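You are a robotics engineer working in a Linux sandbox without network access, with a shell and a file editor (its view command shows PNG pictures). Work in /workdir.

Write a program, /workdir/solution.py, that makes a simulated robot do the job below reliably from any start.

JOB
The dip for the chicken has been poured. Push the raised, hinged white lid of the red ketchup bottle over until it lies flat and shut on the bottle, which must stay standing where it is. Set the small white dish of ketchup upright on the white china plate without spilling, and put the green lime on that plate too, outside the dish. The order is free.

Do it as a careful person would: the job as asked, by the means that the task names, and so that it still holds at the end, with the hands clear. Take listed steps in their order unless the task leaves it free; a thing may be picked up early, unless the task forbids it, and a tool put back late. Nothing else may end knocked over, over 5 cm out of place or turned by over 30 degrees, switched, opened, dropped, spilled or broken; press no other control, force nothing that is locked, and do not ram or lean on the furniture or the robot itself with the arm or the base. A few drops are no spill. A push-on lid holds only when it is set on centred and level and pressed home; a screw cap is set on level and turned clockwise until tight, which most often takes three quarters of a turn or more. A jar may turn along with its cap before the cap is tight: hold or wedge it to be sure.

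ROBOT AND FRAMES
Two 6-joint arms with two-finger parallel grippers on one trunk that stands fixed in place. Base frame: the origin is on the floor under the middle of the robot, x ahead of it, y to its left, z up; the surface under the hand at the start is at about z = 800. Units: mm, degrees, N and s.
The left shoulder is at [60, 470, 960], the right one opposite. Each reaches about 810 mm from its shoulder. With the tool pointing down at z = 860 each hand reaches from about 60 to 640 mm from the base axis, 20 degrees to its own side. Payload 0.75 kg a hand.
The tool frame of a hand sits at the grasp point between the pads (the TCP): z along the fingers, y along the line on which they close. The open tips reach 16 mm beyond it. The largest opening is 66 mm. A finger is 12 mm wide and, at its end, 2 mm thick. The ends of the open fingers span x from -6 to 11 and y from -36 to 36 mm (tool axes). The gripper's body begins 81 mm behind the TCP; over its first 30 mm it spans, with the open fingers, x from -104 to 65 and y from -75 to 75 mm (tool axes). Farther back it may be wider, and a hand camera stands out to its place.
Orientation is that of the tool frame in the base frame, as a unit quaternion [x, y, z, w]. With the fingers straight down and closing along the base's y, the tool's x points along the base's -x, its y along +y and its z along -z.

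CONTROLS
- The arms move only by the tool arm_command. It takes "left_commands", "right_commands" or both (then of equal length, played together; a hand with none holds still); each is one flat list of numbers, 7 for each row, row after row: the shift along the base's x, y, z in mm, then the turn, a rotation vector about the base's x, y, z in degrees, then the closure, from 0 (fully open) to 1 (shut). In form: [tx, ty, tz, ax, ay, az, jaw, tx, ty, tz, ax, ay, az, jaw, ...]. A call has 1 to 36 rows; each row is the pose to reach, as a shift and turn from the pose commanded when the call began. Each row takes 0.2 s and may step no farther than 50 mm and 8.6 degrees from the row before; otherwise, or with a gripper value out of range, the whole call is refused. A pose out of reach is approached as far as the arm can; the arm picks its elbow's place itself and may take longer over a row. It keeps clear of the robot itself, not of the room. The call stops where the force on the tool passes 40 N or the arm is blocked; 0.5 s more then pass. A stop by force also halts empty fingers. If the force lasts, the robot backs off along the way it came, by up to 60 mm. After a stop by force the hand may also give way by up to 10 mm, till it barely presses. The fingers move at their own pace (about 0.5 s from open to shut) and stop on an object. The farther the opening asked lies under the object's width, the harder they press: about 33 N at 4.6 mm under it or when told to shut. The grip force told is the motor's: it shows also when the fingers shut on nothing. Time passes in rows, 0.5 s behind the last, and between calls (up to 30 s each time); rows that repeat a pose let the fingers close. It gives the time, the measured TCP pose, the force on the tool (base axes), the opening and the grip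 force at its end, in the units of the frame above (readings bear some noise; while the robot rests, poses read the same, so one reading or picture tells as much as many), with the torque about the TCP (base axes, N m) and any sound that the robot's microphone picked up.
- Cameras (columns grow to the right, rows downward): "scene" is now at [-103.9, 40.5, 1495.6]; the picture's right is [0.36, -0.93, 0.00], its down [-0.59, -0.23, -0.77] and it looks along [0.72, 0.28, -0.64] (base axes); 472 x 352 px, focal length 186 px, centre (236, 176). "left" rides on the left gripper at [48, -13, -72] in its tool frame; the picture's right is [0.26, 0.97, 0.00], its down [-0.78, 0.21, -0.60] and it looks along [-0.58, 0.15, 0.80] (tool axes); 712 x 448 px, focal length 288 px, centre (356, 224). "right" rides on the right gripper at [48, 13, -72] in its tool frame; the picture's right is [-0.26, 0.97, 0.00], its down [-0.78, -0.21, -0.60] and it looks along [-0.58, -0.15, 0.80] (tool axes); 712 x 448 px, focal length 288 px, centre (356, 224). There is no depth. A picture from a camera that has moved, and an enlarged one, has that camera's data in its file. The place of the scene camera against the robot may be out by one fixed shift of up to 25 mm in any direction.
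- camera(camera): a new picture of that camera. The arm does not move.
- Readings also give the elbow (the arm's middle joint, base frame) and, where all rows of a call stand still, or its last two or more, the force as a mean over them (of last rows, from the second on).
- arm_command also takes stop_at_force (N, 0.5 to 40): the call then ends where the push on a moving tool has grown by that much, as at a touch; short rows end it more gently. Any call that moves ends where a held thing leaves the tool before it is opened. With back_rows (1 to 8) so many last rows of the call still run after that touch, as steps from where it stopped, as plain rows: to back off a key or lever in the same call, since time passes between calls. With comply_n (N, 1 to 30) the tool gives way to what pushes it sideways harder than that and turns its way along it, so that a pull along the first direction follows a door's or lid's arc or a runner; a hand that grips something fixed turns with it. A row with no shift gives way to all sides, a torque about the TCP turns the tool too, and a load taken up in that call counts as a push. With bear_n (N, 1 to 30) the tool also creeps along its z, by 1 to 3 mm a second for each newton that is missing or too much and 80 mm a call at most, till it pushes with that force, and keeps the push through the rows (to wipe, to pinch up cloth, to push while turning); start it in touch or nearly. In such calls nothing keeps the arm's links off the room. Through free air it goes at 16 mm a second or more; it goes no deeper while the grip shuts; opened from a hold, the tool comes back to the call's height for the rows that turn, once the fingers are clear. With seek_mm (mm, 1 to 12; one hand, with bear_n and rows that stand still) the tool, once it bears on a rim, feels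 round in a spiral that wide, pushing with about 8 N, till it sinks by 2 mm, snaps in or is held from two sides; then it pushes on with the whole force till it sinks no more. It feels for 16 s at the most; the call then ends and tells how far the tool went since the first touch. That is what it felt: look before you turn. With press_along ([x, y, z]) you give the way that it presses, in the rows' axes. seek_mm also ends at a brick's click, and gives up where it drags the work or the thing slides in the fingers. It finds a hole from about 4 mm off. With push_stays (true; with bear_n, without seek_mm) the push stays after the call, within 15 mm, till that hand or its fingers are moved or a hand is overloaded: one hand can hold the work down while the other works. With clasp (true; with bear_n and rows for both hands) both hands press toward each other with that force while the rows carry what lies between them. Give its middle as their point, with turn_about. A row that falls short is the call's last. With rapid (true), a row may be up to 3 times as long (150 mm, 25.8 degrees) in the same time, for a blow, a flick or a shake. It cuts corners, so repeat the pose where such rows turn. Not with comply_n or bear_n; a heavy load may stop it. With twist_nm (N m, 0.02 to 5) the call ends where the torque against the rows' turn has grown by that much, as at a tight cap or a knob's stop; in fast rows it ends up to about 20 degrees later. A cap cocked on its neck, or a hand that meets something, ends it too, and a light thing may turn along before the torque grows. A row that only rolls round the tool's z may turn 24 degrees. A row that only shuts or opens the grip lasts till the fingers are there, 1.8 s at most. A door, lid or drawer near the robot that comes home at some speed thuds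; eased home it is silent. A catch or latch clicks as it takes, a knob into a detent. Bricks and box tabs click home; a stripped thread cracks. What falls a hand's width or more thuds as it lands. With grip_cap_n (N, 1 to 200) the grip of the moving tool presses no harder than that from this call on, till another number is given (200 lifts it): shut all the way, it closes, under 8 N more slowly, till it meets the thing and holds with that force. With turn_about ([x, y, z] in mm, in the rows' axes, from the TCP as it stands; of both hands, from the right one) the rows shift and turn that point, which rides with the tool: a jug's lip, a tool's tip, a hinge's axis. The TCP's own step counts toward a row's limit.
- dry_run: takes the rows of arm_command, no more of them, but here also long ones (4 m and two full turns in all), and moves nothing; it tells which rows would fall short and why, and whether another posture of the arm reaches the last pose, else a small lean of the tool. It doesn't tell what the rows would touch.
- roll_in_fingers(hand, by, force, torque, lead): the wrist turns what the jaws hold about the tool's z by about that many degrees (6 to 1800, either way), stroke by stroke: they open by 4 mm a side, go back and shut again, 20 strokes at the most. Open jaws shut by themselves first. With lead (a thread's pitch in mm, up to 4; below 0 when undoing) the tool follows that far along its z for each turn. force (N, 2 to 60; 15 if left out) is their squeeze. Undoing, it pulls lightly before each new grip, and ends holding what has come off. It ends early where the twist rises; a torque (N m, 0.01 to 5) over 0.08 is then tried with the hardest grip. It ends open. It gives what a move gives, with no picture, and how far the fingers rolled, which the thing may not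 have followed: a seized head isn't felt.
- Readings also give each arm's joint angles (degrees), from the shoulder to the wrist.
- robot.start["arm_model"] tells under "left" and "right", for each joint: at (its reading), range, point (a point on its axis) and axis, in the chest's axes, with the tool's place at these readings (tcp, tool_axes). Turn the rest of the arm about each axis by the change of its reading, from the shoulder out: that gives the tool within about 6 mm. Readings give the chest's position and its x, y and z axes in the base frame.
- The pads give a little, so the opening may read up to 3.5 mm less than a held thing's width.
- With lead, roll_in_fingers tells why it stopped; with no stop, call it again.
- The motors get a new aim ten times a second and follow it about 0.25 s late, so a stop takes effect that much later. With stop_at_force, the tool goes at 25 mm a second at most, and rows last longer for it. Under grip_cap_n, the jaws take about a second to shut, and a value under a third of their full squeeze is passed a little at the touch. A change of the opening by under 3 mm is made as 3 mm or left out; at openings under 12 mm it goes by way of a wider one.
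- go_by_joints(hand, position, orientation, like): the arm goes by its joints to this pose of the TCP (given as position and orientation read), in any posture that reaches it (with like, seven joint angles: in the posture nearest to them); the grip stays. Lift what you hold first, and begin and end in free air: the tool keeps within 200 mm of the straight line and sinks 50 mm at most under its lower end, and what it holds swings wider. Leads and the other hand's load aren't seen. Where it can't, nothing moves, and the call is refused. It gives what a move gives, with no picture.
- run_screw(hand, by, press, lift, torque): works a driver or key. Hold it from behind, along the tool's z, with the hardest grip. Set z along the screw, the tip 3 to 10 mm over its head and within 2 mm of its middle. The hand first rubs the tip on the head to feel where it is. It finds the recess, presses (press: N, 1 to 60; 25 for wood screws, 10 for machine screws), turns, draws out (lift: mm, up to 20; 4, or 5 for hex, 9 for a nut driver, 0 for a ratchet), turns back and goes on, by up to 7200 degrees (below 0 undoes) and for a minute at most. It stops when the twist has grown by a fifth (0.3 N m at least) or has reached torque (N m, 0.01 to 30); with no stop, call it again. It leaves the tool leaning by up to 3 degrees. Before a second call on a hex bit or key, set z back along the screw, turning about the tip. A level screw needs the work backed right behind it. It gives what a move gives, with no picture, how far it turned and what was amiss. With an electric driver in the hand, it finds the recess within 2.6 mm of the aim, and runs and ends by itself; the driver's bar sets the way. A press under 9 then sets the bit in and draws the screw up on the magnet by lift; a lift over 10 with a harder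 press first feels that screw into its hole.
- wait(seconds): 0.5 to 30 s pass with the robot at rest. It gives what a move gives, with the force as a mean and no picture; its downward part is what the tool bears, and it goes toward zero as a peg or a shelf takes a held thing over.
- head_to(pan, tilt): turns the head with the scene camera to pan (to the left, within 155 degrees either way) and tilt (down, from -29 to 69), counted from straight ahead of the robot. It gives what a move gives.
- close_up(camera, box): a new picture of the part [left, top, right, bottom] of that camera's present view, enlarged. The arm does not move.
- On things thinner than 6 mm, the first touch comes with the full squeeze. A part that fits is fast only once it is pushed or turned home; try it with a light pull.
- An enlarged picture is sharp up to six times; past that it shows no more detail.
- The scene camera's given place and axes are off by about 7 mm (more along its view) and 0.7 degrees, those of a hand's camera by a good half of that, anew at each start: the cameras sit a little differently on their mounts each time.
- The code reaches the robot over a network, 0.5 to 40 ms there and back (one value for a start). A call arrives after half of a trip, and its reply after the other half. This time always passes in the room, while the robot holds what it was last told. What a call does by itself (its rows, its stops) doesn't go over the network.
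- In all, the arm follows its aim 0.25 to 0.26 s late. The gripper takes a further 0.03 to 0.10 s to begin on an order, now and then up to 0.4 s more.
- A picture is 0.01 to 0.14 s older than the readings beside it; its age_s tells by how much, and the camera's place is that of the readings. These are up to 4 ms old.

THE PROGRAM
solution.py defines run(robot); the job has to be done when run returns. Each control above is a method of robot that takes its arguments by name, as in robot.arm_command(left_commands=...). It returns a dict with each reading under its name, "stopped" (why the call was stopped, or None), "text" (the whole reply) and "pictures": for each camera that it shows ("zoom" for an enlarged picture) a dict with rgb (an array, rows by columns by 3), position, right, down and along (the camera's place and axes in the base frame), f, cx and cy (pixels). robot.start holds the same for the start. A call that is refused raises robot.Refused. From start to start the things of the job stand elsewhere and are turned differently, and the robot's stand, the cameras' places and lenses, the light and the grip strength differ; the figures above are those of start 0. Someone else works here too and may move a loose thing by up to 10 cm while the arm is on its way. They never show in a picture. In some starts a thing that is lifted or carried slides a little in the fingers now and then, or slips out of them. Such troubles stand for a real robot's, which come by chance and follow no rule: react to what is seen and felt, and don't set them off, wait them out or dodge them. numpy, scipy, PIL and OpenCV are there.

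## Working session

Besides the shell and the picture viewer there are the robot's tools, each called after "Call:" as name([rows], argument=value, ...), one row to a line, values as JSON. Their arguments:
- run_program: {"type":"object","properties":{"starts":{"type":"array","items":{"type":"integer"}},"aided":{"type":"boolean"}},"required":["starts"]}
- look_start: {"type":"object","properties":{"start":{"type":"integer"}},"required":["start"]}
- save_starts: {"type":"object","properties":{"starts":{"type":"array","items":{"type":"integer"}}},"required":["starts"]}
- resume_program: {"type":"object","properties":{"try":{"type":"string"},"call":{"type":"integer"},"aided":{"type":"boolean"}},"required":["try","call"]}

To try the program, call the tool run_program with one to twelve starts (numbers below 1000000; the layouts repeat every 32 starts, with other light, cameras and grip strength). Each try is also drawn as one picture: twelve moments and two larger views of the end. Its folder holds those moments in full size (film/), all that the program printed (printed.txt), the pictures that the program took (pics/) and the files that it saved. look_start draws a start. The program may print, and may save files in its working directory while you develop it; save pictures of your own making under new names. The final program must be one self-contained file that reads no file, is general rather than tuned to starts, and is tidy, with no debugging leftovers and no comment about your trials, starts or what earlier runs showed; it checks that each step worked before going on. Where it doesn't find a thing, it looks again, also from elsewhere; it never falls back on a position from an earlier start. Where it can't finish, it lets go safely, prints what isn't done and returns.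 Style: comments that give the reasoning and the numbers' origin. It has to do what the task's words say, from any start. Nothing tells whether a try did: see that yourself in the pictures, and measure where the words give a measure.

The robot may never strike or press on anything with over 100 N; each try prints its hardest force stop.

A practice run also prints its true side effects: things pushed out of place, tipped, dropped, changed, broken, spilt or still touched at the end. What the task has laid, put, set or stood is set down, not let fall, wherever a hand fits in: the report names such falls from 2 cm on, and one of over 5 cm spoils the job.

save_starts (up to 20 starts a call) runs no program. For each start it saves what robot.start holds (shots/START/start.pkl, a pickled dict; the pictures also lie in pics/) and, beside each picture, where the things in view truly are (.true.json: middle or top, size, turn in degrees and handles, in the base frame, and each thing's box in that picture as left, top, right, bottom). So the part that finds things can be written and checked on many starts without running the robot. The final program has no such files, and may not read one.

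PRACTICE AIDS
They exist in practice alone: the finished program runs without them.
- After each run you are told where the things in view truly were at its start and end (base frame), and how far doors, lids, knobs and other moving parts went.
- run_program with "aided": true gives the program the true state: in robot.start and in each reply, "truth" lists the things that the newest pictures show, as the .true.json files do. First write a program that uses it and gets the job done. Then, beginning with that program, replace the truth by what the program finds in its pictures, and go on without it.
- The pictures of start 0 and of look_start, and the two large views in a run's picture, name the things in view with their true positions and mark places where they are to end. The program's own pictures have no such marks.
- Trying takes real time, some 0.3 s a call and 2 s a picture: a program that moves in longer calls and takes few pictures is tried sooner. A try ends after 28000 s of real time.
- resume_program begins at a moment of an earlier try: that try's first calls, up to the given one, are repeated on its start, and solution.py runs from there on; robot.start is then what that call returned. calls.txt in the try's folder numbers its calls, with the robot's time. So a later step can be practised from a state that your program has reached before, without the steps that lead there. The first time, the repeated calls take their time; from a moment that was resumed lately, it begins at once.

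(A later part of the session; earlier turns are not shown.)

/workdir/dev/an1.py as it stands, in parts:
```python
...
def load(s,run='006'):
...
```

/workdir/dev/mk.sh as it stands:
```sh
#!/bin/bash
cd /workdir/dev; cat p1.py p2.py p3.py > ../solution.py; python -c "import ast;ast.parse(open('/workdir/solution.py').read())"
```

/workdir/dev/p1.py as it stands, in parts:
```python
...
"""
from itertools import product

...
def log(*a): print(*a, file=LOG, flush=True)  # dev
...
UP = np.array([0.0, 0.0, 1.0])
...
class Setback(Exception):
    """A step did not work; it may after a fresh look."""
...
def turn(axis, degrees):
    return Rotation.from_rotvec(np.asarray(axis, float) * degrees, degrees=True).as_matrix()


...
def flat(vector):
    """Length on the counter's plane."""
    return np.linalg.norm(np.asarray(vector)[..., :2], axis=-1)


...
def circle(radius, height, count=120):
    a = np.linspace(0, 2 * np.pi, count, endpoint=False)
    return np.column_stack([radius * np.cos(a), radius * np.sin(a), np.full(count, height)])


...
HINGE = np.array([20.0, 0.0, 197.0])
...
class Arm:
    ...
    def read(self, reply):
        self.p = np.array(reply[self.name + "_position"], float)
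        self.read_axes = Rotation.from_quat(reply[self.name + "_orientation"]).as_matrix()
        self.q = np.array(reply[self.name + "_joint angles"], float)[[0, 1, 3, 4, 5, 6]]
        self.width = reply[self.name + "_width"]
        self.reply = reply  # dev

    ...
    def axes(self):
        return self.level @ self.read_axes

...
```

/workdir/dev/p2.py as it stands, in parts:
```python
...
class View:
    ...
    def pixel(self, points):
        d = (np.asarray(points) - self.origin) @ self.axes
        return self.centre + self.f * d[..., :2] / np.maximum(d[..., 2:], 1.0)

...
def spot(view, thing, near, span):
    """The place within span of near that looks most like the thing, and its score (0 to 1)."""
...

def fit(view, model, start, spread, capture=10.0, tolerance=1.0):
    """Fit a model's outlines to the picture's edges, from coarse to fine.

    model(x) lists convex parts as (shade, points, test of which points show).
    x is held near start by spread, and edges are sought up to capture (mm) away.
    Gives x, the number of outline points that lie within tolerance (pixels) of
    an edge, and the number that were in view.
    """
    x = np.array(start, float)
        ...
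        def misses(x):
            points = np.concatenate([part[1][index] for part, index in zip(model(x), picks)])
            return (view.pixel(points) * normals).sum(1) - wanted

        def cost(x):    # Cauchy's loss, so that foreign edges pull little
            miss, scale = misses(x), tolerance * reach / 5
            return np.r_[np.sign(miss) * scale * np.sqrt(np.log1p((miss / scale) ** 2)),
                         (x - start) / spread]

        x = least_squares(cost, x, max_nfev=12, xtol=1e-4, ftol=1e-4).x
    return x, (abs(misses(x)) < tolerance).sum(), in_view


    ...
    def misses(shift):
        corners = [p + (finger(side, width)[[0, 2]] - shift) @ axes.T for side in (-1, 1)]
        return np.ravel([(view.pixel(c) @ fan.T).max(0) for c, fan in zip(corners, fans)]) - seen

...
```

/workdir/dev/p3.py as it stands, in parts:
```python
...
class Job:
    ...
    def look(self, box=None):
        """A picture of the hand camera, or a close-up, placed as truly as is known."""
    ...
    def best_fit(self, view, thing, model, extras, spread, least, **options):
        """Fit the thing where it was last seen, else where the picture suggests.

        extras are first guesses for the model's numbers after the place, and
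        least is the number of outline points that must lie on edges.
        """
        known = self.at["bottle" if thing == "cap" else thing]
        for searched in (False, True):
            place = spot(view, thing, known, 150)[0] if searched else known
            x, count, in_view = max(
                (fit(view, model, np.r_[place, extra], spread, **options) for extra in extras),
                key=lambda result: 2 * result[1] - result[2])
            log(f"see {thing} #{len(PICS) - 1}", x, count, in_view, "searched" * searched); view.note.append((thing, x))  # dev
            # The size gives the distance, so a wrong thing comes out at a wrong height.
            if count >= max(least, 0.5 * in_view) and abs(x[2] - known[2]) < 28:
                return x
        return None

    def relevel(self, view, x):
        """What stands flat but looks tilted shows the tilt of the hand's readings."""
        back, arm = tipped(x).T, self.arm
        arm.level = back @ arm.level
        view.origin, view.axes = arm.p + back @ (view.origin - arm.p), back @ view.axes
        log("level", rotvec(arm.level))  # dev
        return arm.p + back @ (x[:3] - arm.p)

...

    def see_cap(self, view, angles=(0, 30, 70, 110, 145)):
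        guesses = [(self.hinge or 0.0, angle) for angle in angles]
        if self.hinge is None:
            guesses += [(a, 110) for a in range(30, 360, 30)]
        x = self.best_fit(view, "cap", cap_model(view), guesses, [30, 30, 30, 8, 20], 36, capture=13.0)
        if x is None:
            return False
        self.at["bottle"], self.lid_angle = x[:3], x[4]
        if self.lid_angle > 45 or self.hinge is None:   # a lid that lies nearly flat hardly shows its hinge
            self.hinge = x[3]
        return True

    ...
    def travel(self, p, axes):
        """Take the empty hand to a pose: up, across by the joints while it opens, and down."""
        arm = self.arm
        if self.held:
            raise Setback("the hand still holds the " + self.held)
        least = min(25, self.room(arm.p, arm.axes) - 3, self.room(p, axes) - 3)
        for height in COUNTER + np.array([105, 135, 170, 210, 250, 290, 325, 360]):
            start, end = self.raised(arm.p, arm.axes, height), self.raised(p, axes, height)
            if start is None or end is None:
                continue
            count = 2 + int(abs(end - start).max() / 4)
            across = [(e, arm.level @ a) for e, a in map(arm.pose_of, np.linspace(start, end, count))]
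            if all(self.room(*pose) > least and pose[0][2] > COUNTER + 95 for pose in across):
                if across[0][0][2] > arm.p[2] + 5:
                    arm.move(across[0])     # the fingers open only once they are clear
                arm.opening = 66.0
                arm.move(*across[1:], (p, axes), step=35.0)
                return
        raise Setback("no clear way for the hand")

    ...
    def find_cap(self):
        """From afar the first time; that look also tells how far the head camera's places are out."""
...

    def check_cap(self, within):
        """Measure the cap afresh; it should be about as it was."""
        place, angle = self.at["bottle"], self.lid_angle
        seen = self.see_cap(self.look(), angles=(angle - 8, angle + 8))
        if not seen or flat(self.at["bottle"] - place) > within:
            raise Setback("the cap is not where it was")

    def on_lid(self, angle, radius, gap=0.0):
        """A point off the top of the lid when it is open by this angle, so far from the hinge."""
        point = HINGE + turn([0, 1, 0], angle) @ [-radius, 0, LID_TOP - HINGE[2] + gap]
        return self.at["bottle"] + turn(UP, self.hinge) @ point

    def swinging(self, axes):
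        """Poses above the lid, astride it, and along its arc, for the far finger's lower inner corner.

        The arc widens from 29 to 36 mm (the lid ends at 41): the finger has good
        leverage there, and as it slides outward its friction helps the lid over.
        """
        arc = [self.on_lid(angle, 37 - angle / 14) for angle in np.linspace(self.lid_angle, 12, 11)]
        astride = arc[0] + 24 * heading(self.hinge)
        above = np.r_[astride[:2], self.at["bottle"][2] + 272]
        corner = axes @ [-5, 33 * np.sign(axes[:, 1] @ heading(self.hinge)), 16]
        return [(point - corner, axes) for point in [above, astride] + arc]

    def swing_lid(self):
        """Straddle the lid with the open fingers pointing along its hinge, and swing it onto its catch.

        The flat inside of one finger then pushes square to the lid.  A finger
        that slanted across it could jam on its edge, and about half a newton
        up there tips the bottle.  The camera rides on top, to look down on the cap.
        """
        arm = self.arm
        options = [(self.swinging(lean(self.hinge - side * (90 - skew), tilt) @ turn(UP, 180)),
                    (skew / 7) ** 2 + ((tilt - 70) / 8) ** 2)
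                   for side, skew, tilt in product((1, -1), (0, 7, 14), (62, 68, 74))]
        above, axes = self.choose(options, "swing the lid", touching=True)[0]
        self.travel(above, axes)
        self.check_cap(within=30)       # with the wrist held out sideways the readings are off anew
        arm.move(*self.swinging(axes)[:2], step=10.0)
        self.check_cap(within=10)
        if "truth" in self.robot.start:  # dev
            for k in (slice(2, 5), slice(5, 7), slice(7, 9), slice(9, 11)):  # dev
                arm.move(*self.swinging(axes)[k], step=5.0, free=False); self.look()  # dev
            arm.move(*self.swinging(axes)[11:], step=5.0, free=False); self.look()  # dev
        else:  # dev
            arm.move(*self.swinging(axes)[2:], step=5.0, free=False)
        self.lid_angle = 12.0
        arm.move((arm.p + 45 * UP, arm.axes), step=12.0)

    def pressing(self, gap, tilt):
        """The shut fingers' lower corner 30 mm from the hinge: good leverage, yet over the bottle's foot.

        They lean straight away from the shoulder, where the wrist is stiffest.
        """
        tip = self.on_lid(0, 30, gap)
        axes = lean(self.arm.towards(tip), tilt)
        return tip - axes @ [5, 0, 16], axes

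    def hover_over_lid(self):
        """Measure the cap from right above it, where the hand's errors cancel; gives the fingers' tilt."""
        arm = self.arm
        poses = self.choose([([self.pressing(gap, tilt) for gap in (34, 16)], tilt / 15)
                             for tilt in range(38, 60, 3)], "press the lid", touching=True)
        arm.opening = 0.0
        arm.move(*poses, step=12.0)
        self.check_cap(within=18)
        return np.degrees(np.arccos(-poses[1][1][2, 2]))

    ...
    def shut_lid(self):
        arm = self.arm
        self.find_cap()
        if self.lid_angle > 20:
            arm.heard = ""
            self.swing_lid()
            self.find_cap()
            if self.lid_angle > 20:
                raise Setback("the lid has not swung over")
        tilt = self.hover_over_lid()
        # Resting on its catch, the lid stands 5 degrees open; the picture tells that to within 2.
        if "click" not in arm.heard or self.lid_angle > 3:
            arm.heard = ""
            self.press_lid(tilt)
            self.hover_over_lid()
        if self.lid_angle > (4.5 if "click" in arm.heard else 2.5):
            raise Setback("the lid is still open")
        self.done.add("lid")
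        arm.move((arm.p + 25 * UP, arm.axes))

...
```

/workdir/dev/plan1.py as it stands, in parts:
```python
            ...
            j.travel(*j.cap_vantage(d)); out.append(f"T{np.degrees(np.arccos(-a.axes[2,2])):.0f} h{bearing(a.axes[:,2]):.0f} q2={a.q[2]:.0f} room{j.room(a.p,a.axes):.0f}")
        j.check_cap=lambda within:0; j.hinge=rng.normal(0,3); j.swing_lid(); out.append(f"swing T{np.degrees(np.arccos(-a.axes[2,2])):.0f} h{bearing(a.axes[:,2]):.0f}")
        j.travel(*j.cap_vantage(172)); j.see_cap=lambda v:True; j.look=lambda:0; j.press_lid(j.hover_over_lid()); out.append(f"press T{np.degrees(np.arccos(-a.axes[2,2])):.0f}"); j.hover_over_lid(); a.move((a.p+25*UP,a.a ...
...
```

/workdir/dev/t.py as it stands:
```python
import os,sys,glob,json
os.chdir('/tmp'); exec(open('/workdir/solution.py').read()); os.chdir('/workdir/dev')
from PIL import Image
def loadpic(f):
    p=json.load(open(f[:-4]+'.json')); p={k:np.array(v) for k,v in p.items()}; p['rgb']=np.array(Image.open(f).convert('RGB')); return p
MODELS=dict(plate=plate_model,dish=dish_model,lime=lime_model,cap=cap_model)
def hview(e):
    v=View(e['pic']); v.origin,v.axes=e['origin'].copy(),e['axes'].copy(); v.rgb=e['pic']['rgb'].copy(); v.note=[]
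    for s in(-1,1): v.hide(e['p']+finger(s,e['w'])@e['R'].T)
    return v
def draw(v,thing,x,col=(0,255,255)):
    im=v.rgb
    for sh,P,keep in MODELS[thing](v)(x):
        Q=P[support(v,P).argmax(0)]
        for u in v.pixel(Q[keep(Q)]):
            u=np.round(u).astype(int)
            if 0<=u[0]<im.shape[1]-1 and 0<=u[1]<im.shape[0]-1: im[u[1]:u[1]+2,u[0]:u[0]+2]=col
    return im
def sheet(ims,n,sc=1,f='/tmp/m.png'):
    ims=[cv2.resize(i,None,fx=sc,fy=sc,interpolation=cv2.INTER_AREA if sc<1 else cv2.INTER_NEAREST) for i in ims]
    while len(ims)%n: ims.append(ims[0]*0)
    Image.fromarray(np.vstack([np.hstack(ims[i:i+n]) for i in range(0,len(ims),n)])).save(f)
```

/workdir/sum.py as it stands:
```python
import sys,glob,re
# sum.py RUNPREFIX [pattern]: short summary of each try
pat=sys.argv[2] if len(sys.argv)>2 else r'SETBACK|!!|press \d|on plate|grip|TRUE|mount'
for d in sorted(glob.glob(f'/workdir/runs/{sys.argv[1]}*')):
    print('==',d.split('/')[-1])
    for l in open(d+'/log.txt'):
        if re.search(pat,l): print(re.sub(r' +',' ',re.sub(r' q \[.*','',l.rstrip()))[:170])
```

```bash
cd /workdir; python sum.py 017 'see cap|TRUE.*lid|SETBACK|!!|press \d' | cut -c1-150
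```

```text
== 017_start19
 TRUE plate [441, 45, 812] y93 t0 | bottle [450, -121, 898] y-90 t0 | ip lid [481, -121, 1014] ang 110.0 | lime [413, 214, 823] y137 t0 | p dish [392,
see cap #4 [ 454.5 -126.6 800.6 -2.1 107.7] 124 131
see cap #5 [ 451.1 -119. 794.6 -1.1 107.9] 114 130
see cap #6 [ 452.2 -119.9 794.5 -3.3 109.9] 82 104
 TRUE ip lid [473, -121, 1017] ang 88.0
 TRUE ip lid [464, -121, 1016] ang 62.4
 TRUE ip lid [457, -121, 1013] ang 41.6
 TRUE ip lid [453, -121, 1008] ang 22.1
 TRUE ip lid [450, -121, 1002] ang 5.1
see cap #12 [ 455.3 -128.6 798.6 -2.6 3.9] 74 81
see cap #13 [ 457.3 -123.2 799.7 6.8 2.5] 63 90
press 2 [ 445.1 -112.2 1023.5] [ 6.8 -8.5 11.7]
 TRUE ip lid [450, -121, 1002] ang 3.8
press 4 [ 444.9 -111.3 1023.6] [ 7.5 -10.5 16. ]
 TRUE ip lid [450, -121, 1002] ang 3.5
 !! ['heard: click'] None
press 6 [ 443.3 -110.7 1022.1] [ 3.3 -5.7 17.3] heard: click
 TRUE ip lid [450, -121, 1000] ang -0.0
see cap #14 [ 457.9 -124.1 799.3 -5.7 -1.2] 61 78
 TRUE ip lid [450, -121, 1000] ang -0.0 | lime [399, 45, 836] y-172 t14 | p dish [472, 44, 822] y129 t2
== 017_start27
 TRUE plate [475, 104, 812] y93 t0 | bottle [450, -82, 898] y-90 t0 | ip lid [481, -82, 1014] ang 110.0 | lime [324, 197, 823] y171 t0 | p dish [533, 
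see cap #4 [455.4 -88.1 794.4 -3.7 110.1] 124 132
see cap #5 [448.9 -84.7 787.3 -2.7 107.6] 114 124
see cap #6 [448.2 -85. 790.4 -4.1 108.3] 87 106
 TRUE ip lid [475, -82, 1017] ang 93.7
 TRUE ip lid [464, -82, 1017] ang 64.0
 TRUE ip lid [455, -82, 1011] ang 33.1
 TRUE ip lid [450, -82, 1003] ang 9.0
 TRUE bottle [447, -81, 898] y-90 t2 | ip lid [444, -81, 1003] ang 5.1
 TRUE ip lid [450, -82, 1002] ang 5.3
see cap #12 [456.1 -89.4 792.6 -4.2 3.7] 73 79
see cap #13 [458.5 -85.3 793.6 -4.9 4. ] 70 82
press 2 [ 448.7 -77.6 1020.2] [ 13.3 -18.1 16.1]
 TRUE ip lid [450, -82, 1002] ang 4.6
press 4 [ 447.8 -75.6 1020.5] [ 13.1 -16.8 21.2]
 TRUE plate [475, 104, 812] y93 t0 | ip lid [450, -82, 1002] ang 4.4
press 6 [ 447.6 -74.7 1020.5] [-3.8 7.7 13.3]
 TRUE bottle [450, -82, 898] y-90 t0 | ip lid [450, -82, 1002] ang 4.3
press 8 [ 447.5 -73.1 1020.5] [-0.6 1.4 19.7]
 TRUE ip lid [450, -82, 1002] ang 4.1 | lime [324, 197, 823] y171 t0 | p dish [533, 314, 815] y-139 t0
press 10 [ 448. -73.4 1020.2] [ 14.1 -19. 31.3]
 TRUE ip lid [450, -82, 1002] ang 3.8
press 13 [ 448.6 -72. 1020.1] [-1.4 4.1 25.1]
 TRUE ip lid [450, -82, 1002] ang 3.4
 !! ['heard: click', 'stopped in row 3 (left hand): the force on the tool passed its limit at 40 N (the readings are from after the stop); the command
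SETBACK shut_lid the arm was stopped: stopped in row 3 (left hand): the force on the tool passed its limit at 40 N (the readings are from after the st
 TRUE ip lid [450, -82, 1000] ang -0.0
see cap #14 [455.7 -89.4 792.7 -4.5 -1.8] 74 75
see cap #15 [458.8 -85.4 793.7 -5.9 -1.3] 71 74
 TRUE ip lid [450, -82, 1000] ang -0.0 | lime [433, 106, 852] y-178 t0
== 017_start3
 TRUE plate [429, 209, 812] y-177 t0 | bottle [400, 49, 898] y-90 t0 | ip lid [431, 49, 1014] ang 110.0 | lime [263, 376, 823] y100 t0 | p dish [444, 
see cap #4 [402.9 51.2 794.4 360.6 113.4] 122 132
see cap #5 [400.9 49.7 802.1 360.5 111.8] 123 123
see cap #6 [404.2 49.8 804.3 360.3 112.3] 90 102
 TRUE ip lid [425, 49, 1017] ang 93.7
 TRUE ip lid [418, 49, 1017] ang 74.4
 TRUE ip lid [410, 49, 1015] ang 51.5
 TRUE ip lid [404, 49, 1010] ang 29.0
 TRUE ip lid [400, 49, 1003] ang 8.9
 TRUE ip lid [400, 49, 1003] ang 8.7
see cap #12 [403.3 49.4 791.7 360.8 10.1] 68 80
see cap #13 [410.4 54.8 790.6 362.4 9.1] 54 79
 !! ['heard: click'] None
 TRUE ip lid [400, 49, 1000] ang -0.0
see cap #14 [411. 53.5 790.6 360.8 1.3] 57 71
 TRUE ip lid [400, 49, 1000] ang -0.0 | lime [386, 219, 857] y176 t1
== 017_start4
 TRUE plate [430, 149, 812] y-90 t0 | bottle [400, -31, 898] y-90 t0 | ip lid [430, -31, 1014] ang 110.0 | lime [292, 292, 823] y-94 t0 | p dish [492,
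see cap #4 [407.6 -38.7 787.4 -6.5 108.6] 120 133
see cap #5 [394.7 -37.5 770.6 -5.2 107.2] 86 123
see cap #6 [387.7 -36.7 776.8 -7.3 104.6] 75 90
 TRUE ip lid [424, -31, 1017] ang 90.7
 TRUE ip lid [413, -31, 1016] ang 60.9
 TRUE ip lid [405, -31, 1011] ang 33.4
 TRUE ip lid [401, -31, 1004] ang 11.8
 TRUE ip lid [400, -31, 1002] ang 4.9
 TRUE ip lid [400, -31, 1002] ang 5.2
see cap #12 [397.4 -17.9 771.8 -65.2 77. ] 49 138
see cap #12 [407.2 -39.4 786.4 -7.6 3.8] 71 76 searched
see cap #13 [411.4 -35.8 790.4 -8.9 3.1] 64 73
press 2 [ 399.8 -31.1 1017.5] [ 7.4 -10. 17.2]
 TRUE bottle [401, -32, 898] y-90 t1 | ip lid [401, -33, 1002] ang 4.0
press 4 [ 399. -30.3 1017.3] [ 0.3 1.2 13.9]
 TRUE plate [430, 149, 812] y-90 t0 | bottle [400, -32, 898] y-90 t0 | ip lid [400, -32, 1002] ang 3.7
press 6 [ 398.9 -30. 1017.2] [ 7.8 -12.1 24.2]
 TRUE bottle [400, -31, 898] y-90 t0 | ip lid [400, -32, 1002] ang 3.5 | lime [292, 292, 823] y-94 t0
 !! ['heard: click'] None
press 8 [ 398.6 -29.4 1015.6] [ 9.7 -15.9 27.4] heard: click
 TRUE ip lid [400, -31, 1000] ang -0.0 | p dish [492, 319, 815] y97 t0
see cap #14 [411.1 -36. 789.5 -7.7 -1.9] 66 73
 TRUE ip lid [400, -31, 1000] ang -0.0 | lime [386, 144, 858] y1 t1
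== 017_start5
 TRUE plate [495, 131, 812] y1 t0 | bottle [450, -52, 898] y-90 t0 | ip lid [481, -52, 1014] ang 110.0 | lime [348, 121, 823] y65 t0 | p dish [324, 30
see cap #4 [451.5 -56.8 795. -3.4 110.5] 117 132
see cap #5 [451. -47.6 792.6 -2. 109.1] 117 129
see cap #6 [452. -49.6 793.4 -4.6 110.1] 66 107
 TRUE ip lid [474, -52, 1017] ang 91.8
 TRUE ip lid [465, -52, 1017] ang 65.1
 TRUE ip lid [457, -52, 1013] ang 40.3
 TRUE ip lid [452, -52, 1007] ang 20.9
 TRUE ip lid [450, -52, 1002] ang 5.0
 TRUE ip lid [450, -52, 1002] ang 5.1
see cap #12 [451.5 -60.1 794.5 -5.4 4.6] 71 78
see cap #13 [456.2 -54.5 795.1 -4.9 4.3] 67 77
press 2 [ 442.8 -47.7 1023.8] [-2. 1.8 -1.5]
 TRUE bottle [450, -51, 898] y-90 t0 | ip lid [449, -51, 1002] ang 4.1
press 4 [ 442.8 -47.8 1023.7] [ 9.5 -13.2 8.1]
press 6 [ 441.2 -47.1 1023.6] [ 7.7 -12.6 10.3]
 TRUE bottle [449, -51, 898] y-90 t1 | ip lid [448, -50, 1002] ang 3.6
 !! ['heard: click'] None
press 8 [ 440.2 -46.4 1021.8] [ 5.6 -9.6 13.4] heard: click
 TRUE ip lid [447, -50, 1001] ang -0.0 | lime [348, 121, 823] y65 t0
 TRUE bottle [450, -52, 898] y-90 t0 | ip lid [450, -52, 1000] ang -0.0 | p dish [324, 307, 815] y-89 t0
see cap #14 [455.8 -54.9 795.1 -3.7 -1.1] 68 73
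 TRUE ip lid [450, -52, 1000] ang -0.0 | lime [454, 143, 835] y174 t1 | p dish [521, 124, 821] y-86 t0
== 017_start8
 TRUE plate [430, 181, 812] y-90 t0 | bottle [400, 1, 898] y-90 t0 | ip lid [431, 1, 1014] ang 110.0 | lime [404, 330, 823] y178 t0 | p dish [307, 430
see cap #4 [405. -10.9 790.5 -4. 108.6] 121 131
see cap #5 [387.8 -6.8 772.3 -11. 136.7] 67 127
see cap #6 [382.9 -5.3 777.3 -10.8 150. ] 21 83
see cap #6 [392.2 -8. 782. -5.2 135.7] 11 91 searched
SETBACK shut_lid the cap is not where it was
see cap #7 [403.2 -11.4 780.3 -11.4 -0.7] 36 74
see cap #7 [403.1 -10.7 791.6 -5.7 109.4] 101 118 searched
see cap #8 [388.2 -6.8 772. -12. 122.3] 69 126
see cap #9 [381.5 -6.7 772.6 -6.1 135.6] 28 92
see cap #9 [383. -5.8 775.9 -5.1 140.8] 28 92 searched
SETBACK shut_lid the cap is not where it was
see cap #10 [403. -11.1 780.4 -12.3 -1. ] 35 73
see cap #10 [402.8 -10.4 791.6 -6.1 109.4] 98 116 searched
see cap #11 [387.9 -7.2 771.7 -3.1 107.1] 123 126
see cap #12 [383. -6.8 774.9 -6.5 108.5] 59 95
 TRUE ip lid [425, 1, 1017] ang 92.2
 TRUE ip lid [415, 1, 1017] ang 66.4
 TRUE ip lid [407, 1, 1013] ang 40.0
 TRUE ip lid [402, 1, 1007] ang 19.1
 TRUE ip lid [400, 1, 1002] ang 4.8
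 TRUE ip lid [400, 1, 1002] ang 5.1
see cap #18 [394.4 -1. 786.4 0.1 24.7] 21 92
see cap #18 [404. -12.6 789.2 -4.7 4.2] 73 77 searched
see cap #19 [405.5 -11.7 795.7 -4.8 4.2] 58 71
press 2 [ 393.5 -6.4 1022.7] [ 5.8 -8.9 17.1]
 TRUE ip lid [401, 0, 1002] ang 3.4
 !! ['heard: click'] None
press 4 [ 392.7 -6. 1021.1] [ 3.9 -5. 15.3] heard: click
 TRUE ip lid [400, 1, 1000] ang -0.0
see cap #20 [406. -11.4 794.9 -9. -1.1] 65 74
 TRUE ip lid [400, 1, 1000] ang -0.0 | lime [402, 332, 836] y178 t0
```

```bash
cd /workdir/dev; cat > top.py <<'E'
from t import *
ims=[]
for f in sorted(glob.glob('../runs/017_*/log.pkl')):
    D=pickle.load(open(f,'rb'))
    for i in (5,6):
        e=D['pics'][i]; v=hview(e); x=e['fits'][-1][1]; draw(v,'cap',x)
        ims.append(v.rgb[:,150:600].copy())
sheet(ims,4,.85)
E
python top.py
```

```text
(no output)
```

View /tmp/m.png

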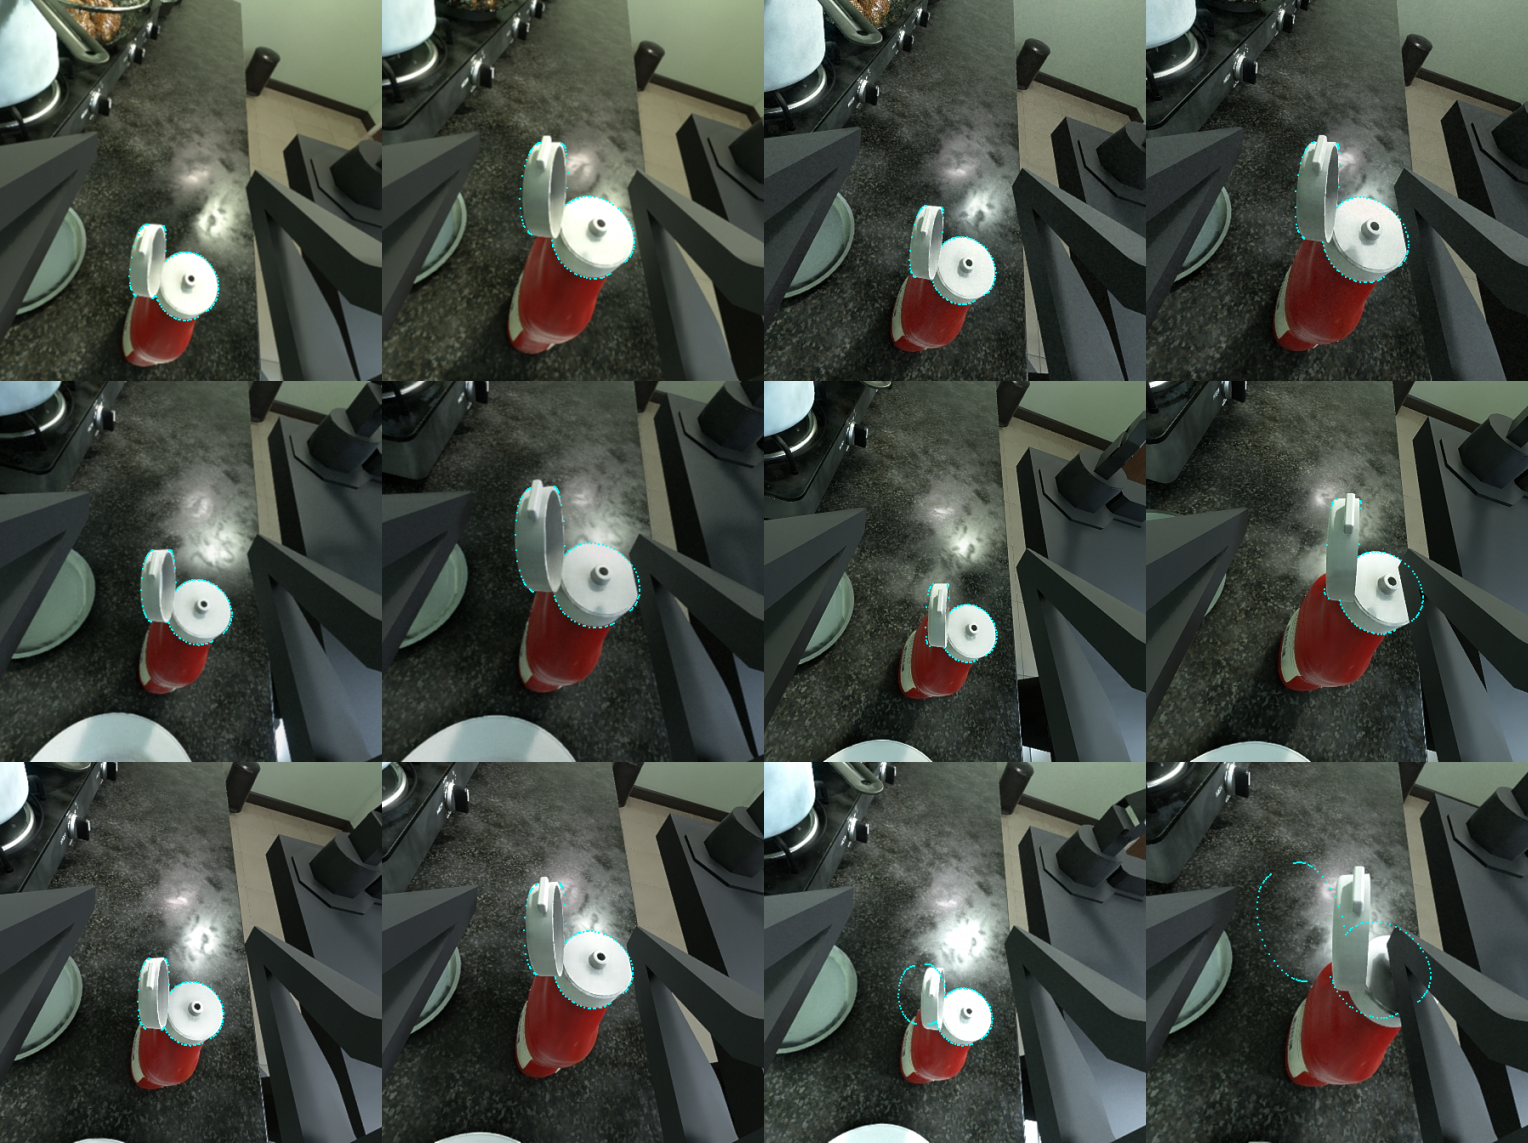

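```bash
cd /workdir; python - <<'E'
s=open('dev/p3.py').read()
a=s.index('        known = self.at["bottle" if thing == "cap" else thing]'); b=s.index('    def relevel(')
s=s[:a]+'''        known = self.at["bottle" if thing == "cap" else thing]

        def fits_from(place):
            return [fit(view, model, np.r_[place, extra], spread, **options) for extra in extras]

        def merit(result):
            return result.on_edges - (result.in_view - result.on_edges)

        results = fits_from(known)
        best = max(results, key=merit)
        if best.on_edges < max(least, 0.8 * best.in_view):
            results += fits_from(best.x[:3]) + fits_from(spot(view, thing, known, 150)[0])
        # The size gives the distance, so a wrong thing comes out at a wrong height.
        good = [result for result in results
                if merit(result) >= 0 and result.on_edges >= least and abs(result.x[2] - known[2]) < 35]
        best = max(good or results, key=merit); log(f"see {thing} #{len(PICS) - 1}", *best, "searched" * (len(results) > len(extras)), "FAILED" * (not good)); view.note.append((thing, best.x))  # dev
        return max(good, key=merit).x if good else None

'''+s[b:]
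s=s.replace('''    def see_cap(self, view, angles=(0, 30, 70, 110, 145)):
''','''    def see_cap(self, view, angles=(0, 30, 70, 110, 145), play=20.0):
        """angles are first guesses for the lid, and play says how loosely they hold."""
''').replace("[30, 30, 30, 8, 20], 36, capture=13.0)","[30, 30, 30, 8, play], 36, capture=13.0)")
a=s.index('    def check_cap('); b=s.index('    def on_lid(')
s=s[:a]+'''    def check_cap(self, within, angles, play):
        """Measure the cap afresh; it should be about where it was."""
        expected = self.at["bottle"]
        if not self.see_cap(self.look(), angles, play) or flat(self.at["bottle"] - expected) > within:
            raise Setback("the cap is not where it was")

'''+s[b:]
s=s.replace('''        self.check_cap(within=30)       # with the wrist held out sideways the readings are off anew
''','''        # With the wrist held out sideways the readings are off anew, by up to 25 mm.
        self.check_cap(35, [self.lid_angle], play=0.3)
''').replace("self.check_cap(within=10)","self.check_cap(12, [self.lid_angle], play=0.3)").replace("self.check_cap(within=18)","self.check_cap(18, [0, 12], play=20)")
s=s.replace('''self.at["bottle"][2] + 272]''','''self.at["bottle"][2] + 288]''')
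s=s.replace('''            self.swing_lid()
            self.find_cap()
''','''            from_aside = self.at["bottle"]
            self.swing_lid()
            self.at["bottle"] = from_aside
            self.find_cap()
''')
s=s.replace("least = min(25, self.room","least = min(35, self.room")
s=s.replace('''"""The shut fingers' lower corner 30 mm from''','''"""The shut fingers' lower corner 33 mm from''').replace("self.on_lid(0, 30, gap)","self.on_lid(0, 33, gap)")
open('dev/p3.py','w').write(s)
s=open('dev/p2.py').read()
s=s.replace('''def fit(view, model''','''Fit = namedtuple("Fit", "x on_edges in_view")


def fit(view, model''').replace("    return x, (abs(misses(x)) < tolerance).sum(), in_view","    return Fit(x, (abs(misses(x)) < tolerance).sum(), in_view)")
open('dev/p2.py','w').write(s)
s=open('dev/p1.py').read()
s=s.replace("from itertools import product","from collections import namedtuple\nfrom itertools import product")
open('dev/p1.py','w').write(s)
E
dev/mk.sh; cd dev; sed -i 's/j.check_cap=lambda within:0/j.check_cap=lambda *a,**k:0/' plan1.py; python plan1.py | cut -c1-150; cat > top2.py <<'E'
from t import *
rng=np.random.default_rng(0)
class RB: start={}
for f in sorted(glob.glob('../runs/017_*/log.pkl')):
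    D=pickle.load(open(f,'rb')); x0=D['pics'][4]['fits'][-1][1]
    for i,sd in ((5,22),(6,7)):
        if 'start8' in f: i+=6
        e=D['pics'][i]; v=hview(e); ref=e['fits'][-1][1]; out=[]; t0=time.time()
        for k in range(14):
            j=Job(RB()); j.at['bottle']=ref[:3]+rng.uniform(-sd,sd,3); j.hinge=x0[3]
            ok=j.see_cap(v,[x0[4]],.3); out.append(j.at['bottle']-ref[:3] if ok else np.full(3,np.nan))
        out=np.array(out); med=np.nanmedian(out,0)
        print(f[8:20],i,'med',med,'dev',np.linalg.norm(out-med,axis=1).round(0),round((time.time()-t0)/14,2))
E
python top2.py
```

```text
24 [350.  44.] T31 h-84 q2=86 room58 | swing T68 h-92 | press T38 | min q2 83 q4 35 maxstep 9 n223 top1125
25 [400.  59.] T31 h-78 q2=82 room58 | swing T68 h-94 | press T38 | min q2 79 q4 37 maxstep 9 n216 top1125
21 [350.   3.] T31 h-86 q2=71 room58 | swing T68 h-94 | press T38 | min q2 66 q4 42 maxstep 8 n209 top1125
9 [350. -15.] T31 h-87 q2=72 room58 | swing T68 h-87 | press T38 | min q2 68 q4 31 maxstep 8 n219 top1126
1 [400.   7.] T31 h-81 q2=70 room58 | swing T68 h-87 | press T38 | min q2 66 q4 40 maxstep 8 n216 top1125
7 [450.  27.] T31 h-77 q2=60 room58 | swing T68 h-89 | press T38 | min q2 55 q4 48 maxstep 7 n210 top1125
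4 [400. -31.] T31 h-84 q2=60 room58 | swing T68 h-89 | press T38 | min q2 55 q4 38 maxstep 8 n222 top1125
30 [350. -95.] T31 h-91 q2=46 room58 | swing T68 h-86 | press T38 | min q2 39 q4 24 maxstep 7 n216 top1127
20 [350. -97.] T31 h-91 q2=56 room58 | swing T68 h-89 | press T38 | min q2 51 q4 30 maxstep 8 n224 top1127
10 [ 400. -101.] T31 h-87 q2=47 room58 | swing T68 h-86 | press T38 | min q2 41 q4 30 maxstep 7 n215 top1127
27 [450. -82.] T35 h-73 q2=45 room56 | swing T74 h-87 | press T44 | min q2 36 q4 38 maxstep 7 n223 top1125
31 [450. -93.] T39 h-83 q2=45 room54 | swing T74 h-85 | press T47 | min q2 33 q4 37 maxstep 7 n209 top1126
17 [450. -98.] T39 h-84 q2=47 room54 | swing T74 h-89 | press T47 | min q2 37 q4 36 maxstep 7 n211 top1125
19 [ 450. -121.] T39 h-74 q2=52 room54 | swing T74 h-90 | press T47 | min q2 33 q4 37 maxstep 7 n227 top1125
017_start19/ 5 med [0.  0.  0.1] dev [ 0. nan  0. nan nan  1.  0. nan  0. nan  0.  0. nan  0.] 0.06
017_start19/ 6 med [0.1 0.1 0.2] dev [0. 0. 0. 0. 0. 0. 0. 0. 0. 0. 0. 0. 0. 0.] 0.07
017_start27/ 5 med [-0.6 -0.4 -1. ] dev [ 0. nan nan nan nan nan nan  0. nan  0.  0.  0.  0.  0.] 0.08
017_start27/ 6 med [-0.3 -0.2 -0.5] dev [0. 0. 0. 0. 0. 0. 0. 0. 0. 0. 0. 0. 0. 0.] 0.07
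017_start3/l 5 med [-0.4 -0.2 -0.5] dev [0. 0. 0. 0. 0. 0. 0. 0. 0. 0. 0. 0. 0. 0.] 0.08
017_start3/l 6 med [-0.2 -0.1 -0.2] dev [0. 0. 0. 0. 0. 0. 0. 0. 0. 0. 0. 0. 0. 0.] 0.02
017_start4/l 5 med [-2.4 -1.1 -4. ] dev [nan nan  0.  0.  0.  0. nan  0.  0. nan  0.  0.  0.  0.] 0.1
017_start4/l 6 med [-1.4  1.5  2.2] dev [0. 0. 0. 0. 0. 0. 0. 0. 0. 0. 0. 0. 0. 0.] 0.08
017_start5/l 5 med [-0.3 -0.2 -0.7] dev [ 0. nan  0.  0. nan nan  0. nan  0.  0. nan  0. nan nan] 0.08
017_start5/l 6 med [-0.1 -0.  -0.1] dev [0. 0. 0. 0. 0. 0. 0. 0. 0. 0. 0. 0. 0. 0.] 0.08
017_start8/l 11 med [-0.7 -0.3 -1.1] dev [ 0.  0. nan  0.  0.  0. nan nan nan  0.  0.  0. nan nan] 0.06
017_start8/l 12 med [-0. -0. -0.] dev [0. 0. 0. 0. 0. 0. 0. 0. 0. 0. 0. 0. 0. 0.] 0.07
```

```bash
cd /workdir; python - <<'E'
s=open('dev/p3.py').read()
a=s.index('        def fits_from(place):'); b=s.index('        # The size gives the distance')
s=s[:a]+'''        def fits_from(places):
            return [fit(view, model, np.r_[place, extra], spread, **options)
                    for place in places for extra in extras]

        def merit(result):
            return result.on_edges - (result.in_view - result.on_edges)

        results = fits_from([known])
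        best = max(results, key=merit)
        if best.on_edges < max(least, 0.8 * best.in_view):
            round_about = known + circle(20, 0, 6) @ view.axes.T
            results += fits_from([best.x[:3], spot(view, thing, known, 150)[0], *round_about])
'''+s[b:]
s=s.replace('''"""Fit the thing where it was last seen, else where the picture suggests.''','''"""Fit the thing where it was last seen; failing that, round about and where its colours are.''')
open('dev/p3.py','w').write(s)
E
dev/mk.sh; cd dev; python top2.py
```

```text
017_start19/ 5 med [0.  0.  0.1] dev [0. 0. 0. 0. 0. 0. 0. 0. 0. 0. 0. 0. 0. 0.] 0.16
017_start19/ 6 med [0.1 0.1 0.2] dev [0. 0. 0. 0. 0. 0. 0. 0. 0. 0. 0. 0. 0. 0.] 0.28
017_start27/ 5 med [-0.6 -0.4 -1. ] dev [ 0.  0. nan  0.  0.  0.  0.  0.  0.  0.  0.  0.  0.  0.] 0.24
017_start27/ 6 med [-0.3 -0.2 -0.5] dev [0. 0. 0. 0. 0. 0. 0. 0. 0. 0. 0. 0. 0. 0.] 0.3
017_start3/l 5 med [-0.4 -0.2 -0.5] dev [0. 0. 0. 0. 0. 0. 0. 0. 0. 0. 0. 0. 0. 0.] 0.21
017_start3/l 6 med [-0.2 -0.1 -0.2] dev [0. 0. 0. 0. 0. 0. 0. 0. 0. 0. 0. 0. 0. 0.] 0.02
017_start4/l 5 med [-2.3 -1.1 -4. ] dev [0. 0. 0. 0. 0. 0. 0. 0. 0. 0. 0. 0. 0. 0.] 0.28
017_start4/l 6 med [-1.4  1.5  2.2] dev [0. 0. 0. 0. 0. 0. 0. 0. 0. 0. 0. 0. 0. 0.] 0.31
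017_start5/l 5 med [-0.3 -0.2 -0.7] dev [0. 0. 0. 0. 0. 0. 0. 0. 0. 0. 0. 0. 0. 0.] 0.21
017_start5/l 6 med [-0.1 -0.  -0.1] dev [0. 0. 0. 0. 0. 0. 0. 0. 0. 0. 0. 0. 0. 0.] 0.29
017_start8/l 11 med [-0.7 -0.3 -1.1] dev [0. 0. 0. 0. 0. 0. 0. 0. 0. 0. 0. 0. 0. 0.] 0.18
017_start8/l 12 med [-0. -0. -0.] dev [0. 0. 0. 0. 0. 0. 0. 0. 0. 0. 0. 0. 0. 0.] 0.29
```

```bash
cd /workdir/dev; for s in 27 4 3; do grep -A14 "see cap #6" ../runs/017_start$s/log.txt | cut -c1-170; done; cat > top3.py <<'E'
from t import *
ims=[]
for s in (27,4,3):
    D=pickle.load(open(f'../runs/017_start{s}/log.pkl','rb')); x0=D['pics'][6]['fits'][-1][1]
    for i in (8,9,10,11):
        e=D['pics'][i]; v=hview(e); ang=[t['now'] for t in e['truth'] if 'flip' in t['name']][0]
        draw(v,'cap',np.r_[x0[:4],ang])
        c=e['p']+e['R']@[-5,-33,16]; u=v.pixel(c).astype(int); cv2.circle(v.rgb,tuple(map(int,u)),2,(255,0,255),-1)
        rel=turn(UP,-x0[3])@(c-x0[:3])-HINGE; loc=turn([0,1,0],-ang)@rel
        print(s,ang,'corner in lid frame r,y,gap',-loc[0].round(1),loc[1].round(1),(loc[2]-10.7).round(1))
        ims.append(v.rgb[100:400,150:450].copy())
sheet(ims,4,1.25)
E
python top3.py
```

```text
see cap #6 [448.2 -85.  790.4  -4.1 108.3] 87 106 
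  t=27.7 to [ 444.6  -75.  1027.4] err [ 0.7  0.5 -6.5] [0.4 0.7 0.1] F [ 19.7 -17.6  -2.6] w 66.0 q [43 37 69 80 42 88] [ 1 -1  1  1 -1 -1]
      TRUE ip lid [475, -82, 1017] ang 93.7
  t=29.4 to [ 433.4  -74.3 1030.3] err [ 1.   0.4 -6. ] [0.6 0.5 0.1] F [ 19.6 -16.   -2.1] w 66.0 q [44 35 71 81 41 88] [ 1 -1  1  1 -1 -1]
      TRUE ip lid [464, -82, 1017] ang 64.0
  t=31.0 to [ 421.5  -73.4 1029.2] err [ 1.5 -0.6 -6.6] [0.3 0.5 0.1] F [ 18.  -15.9  -3.8] w 66.0 q [45 34 74 83 40 84] [ 1 -1  1  1 -1 -1]
      TRUE ip lid [455, -82, 1011] ang 33.1
  t=32.6 to [ 410.3  -72.6 1023.8] err [ 1.1  0.1 -6.1] [ 0.3  0.7 -0. ] F [ 16.8 -15.6  -3.3] w 66.0 q [46 32 78 86 39 82] [ 1 -1  1  1 -1 -1]
      TRUE ip lid [450, -82, 1003] ang 9.0
  t=34.1 to [ 401.4  -72.  1014.6] err [2.5 0.8 1.4] [-0.4 -0.1  0. ] F [ 15.  -14.4  -0.9] w 66.0 q [46 31 81 89 38 78] [ 1 -1  1  1 -1 -1]
      TRUE bottle [447, -81, 898] y-90 t2 | ip lid [444, -81, 1003] ang 5.1
  t=35.7 to [ 403.9  -71.2 1061. ] err [-2.5 -3.3 -6. ] [ 0.4  0.3 -0.4] F [-1.2 -0.9 -9.1] w 66.0 q [47 29 76 80 39 89] [ 0 -1 -1 -1  1  1]
choose look at the cap 7 2.42
  t=48.8 to [ 424.6  -31.  1068.5] err [0.7 1.1 3.4] [-0.3 -0.2  0.5] F [-17.6  20.4  -9.5] w 66.0 q [ 49  32  49  16  65 -25] [ 1  1 -1 -1  1 -1]
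      TRUE ip lid [450, -82, 1002] ang 5.3
see cap #6 [387.7 -36.7 776.8  -7.3 104.6] 75 90 
  t=28.4 to [ 384.7  -23.7 1016. ] err [ 0.8  0.  -1.4] [ 0.2 -0.2  0. ] F [ 16.  -14.5  -1.1] w 66.0 q [43 26 82 69 50 89] [ 1 -1  1  1 -1 -1]
      TRUE ip lid [424, -31, 1017] ang 90.7
  t=30.0 to [ 373.8  -22.3 1018.3] err [ 0.4 -0.1 -1. ] [-0.   0.5  0.4] F [ 17.6 -13.7  -0.5] w 66.0 q [44 24 85 70 49 88] [ 1 -1  1  1 -1  0]
      TRUE ip lid [413, -31, 1016] ang 60.9
  t=31.6 to [ 362.4  -20.9 1016.7] err [ 0.2  0.3 -1. ] [0.1 0.  0.3] F [ 13.2 -12.   -1.6] w 66.0 q [44 22 88 71 48 87] [ 1 -1  1  1 -1 -1]
      TRUE ip lid [405, -31, 1011] ang 33.4
  t=33.2 to [ 351.8  -19.5 1011.3] err [ 1.  -0.1 -1.2] [0.3 0.1 0.1] F [ 15.8 -13.4  -1. ] w 66.0 q [45 22 91 72 47 86] [ 1 -1  1  1 -1 -1]
      TRUE ip lid [401, -31, 1004] ang 11.8
  t=34.8 to [ 343.3  -18.4 1002.4] err [ 1.2 -0.1  5.4] [-0.4 -0.6  0.1] F [ 13.8 -11.4   1.5] w 66.0 q [46 20 93 74 45 82] [ 1 -1  1  1 -1 -1]
      TRUE ip lid [400, -31, 1002] ang 4.9
  t=36.4 to [ 344.5  -18.5 1052.8] err [-1.3  0.9 -1.8] [0.2 0.3 0.2] F [-1.3 -0.9 -9.2] w 66.0 q [46 17 89 67 48 92] [ 0 -1 -1 -1  1  1]
choose look at the cap 0 0.16
  t=49.9 to [ 378.8   11.1 1062.6] err [ 0.8  0.  -0.8] [ 0.2 -0.1 -0.3] F [-6.9  9.6 -3.3] w 66.0 q [ 50  27  55  14  77 -36] [ 1  1 -1 -1  1 -1]
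      TRUE ip lid [400, -31, 1002] ang 5.2
see cap #6 [404.2  49.8 804.3 360.3 112.3] 90 102 
  t=29.8 to [ 402.9   62.6 1041.9] err [ 2.1 -0.  -0.8] [ 0.1 -0.2  0.2] F [16.3 -8.  -1.3] w 66.0 q [32 15 98 80 54 80] [ 1 -1  1  1 -1  1]
      TRUE ip lid [425, 49, 1017] ang 93.7
  t=31.4 to [ 391.5   62.6 1045.5] err [ 2.4  0.3 -1.3] [ 0.2 -0.1  0.2] F [15.5 -7.7 -0.3] w 66.0 q [ 33  14 100  81  53  80] [ 1 -1  1  1 -1  0]
      TRUE ip lid [418, 49, 1017] ang 74.4
  t=32.9 to [ 379.    62.5 1044.7] err [ 1.3 -0.8  0.1] [-0.  -0.1  0. ] F [14.6 -7.6 -1.4] w 66.0 q [ 34  12 103  82  52  79] [ 1 -1  1  1 -1 -1]
      TRUE ip lid [410, 49, 1015] ang 51.5
  t=34.5 to [ 367.3   62.4 1039.4] err [ 2.3  0.8 -1.5] [ 0.1 -0.2  0. ] F [14.  -8.  -1.3] w 66.0 q [ 35  11 106  84  51  77] [ 1 -1  1  1 -1 -1]
      TRUE ip lid [404, 49, 1010] ang 29.0
  t=36.1 to [ 357.9   62.4 1029.9] err [ 1.2 -0.8 -0.7] [ 0.1 -0.2  0. ] F [14.1 -7.5 -2.8] w 66.0 q [ 36  10 108  86  50  74] [ 1 -1  1  1 -1 -1]
      TRUE ip lid [400, 49, 1003] ang 8.9
  t=37.7 to [ 359.1   61.6 1074.2] err [ 0.7 -1.3 -0.7] [ 0.1 -0.2  0.1] F [-1.1 -1.  -8.5] w 66.0 q [ 36   7 104  79  50  84] [ 0 -1 -1 -1  1  1]
choose look at the cap 0 0.28
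  t=52.0 to [ 390.    96.3 1090.1] err [ 1.5  0.3 -0.2] [ 0.3 -0.1  0.2] F [-12.9  11.   -9.4] w 66.0 q [ 40  12  74  23  72 -40] [ 1  1 -1 -1  1 -1]
      TRUE ip lid [400, 49, 1003] ang 8.7
27 64.0 corner in lid frame r,y,gap 24.6 0.6 1.2
27 33.1 corner in lid frame r,y,gap 23.6 -0.4 4.5
27 9.0 corner in lid frame r,y,gap 26.1 0.2 6.0
27 5.1 corner in lid frame r,y,gap 32.2 0.9 6.0
4 60.9 corner in lid frame r,y,gap 29.4 0.2 3.4
4 33.4 corner in lid frame r,y,gap 28.6 0.5 7.8
4 11.8 corner in lid frame r,y,gap 28.3 0.1 9.5
4 4.9 corner in lid frame r,y,gap 33.7 0.1 10.3
3 74.4 corner in lid frame r,y,gap 30.4 0.5 0.8
3 51.5 corner in lid frame r,y,gap 32.5 -0.8 1.4
3 29.0 corner in lid frame r,y,gap 31.4 0.8 1.7
3 8.9 corner in lid frame r,y,gap 34.2 -0.8 1.5
```

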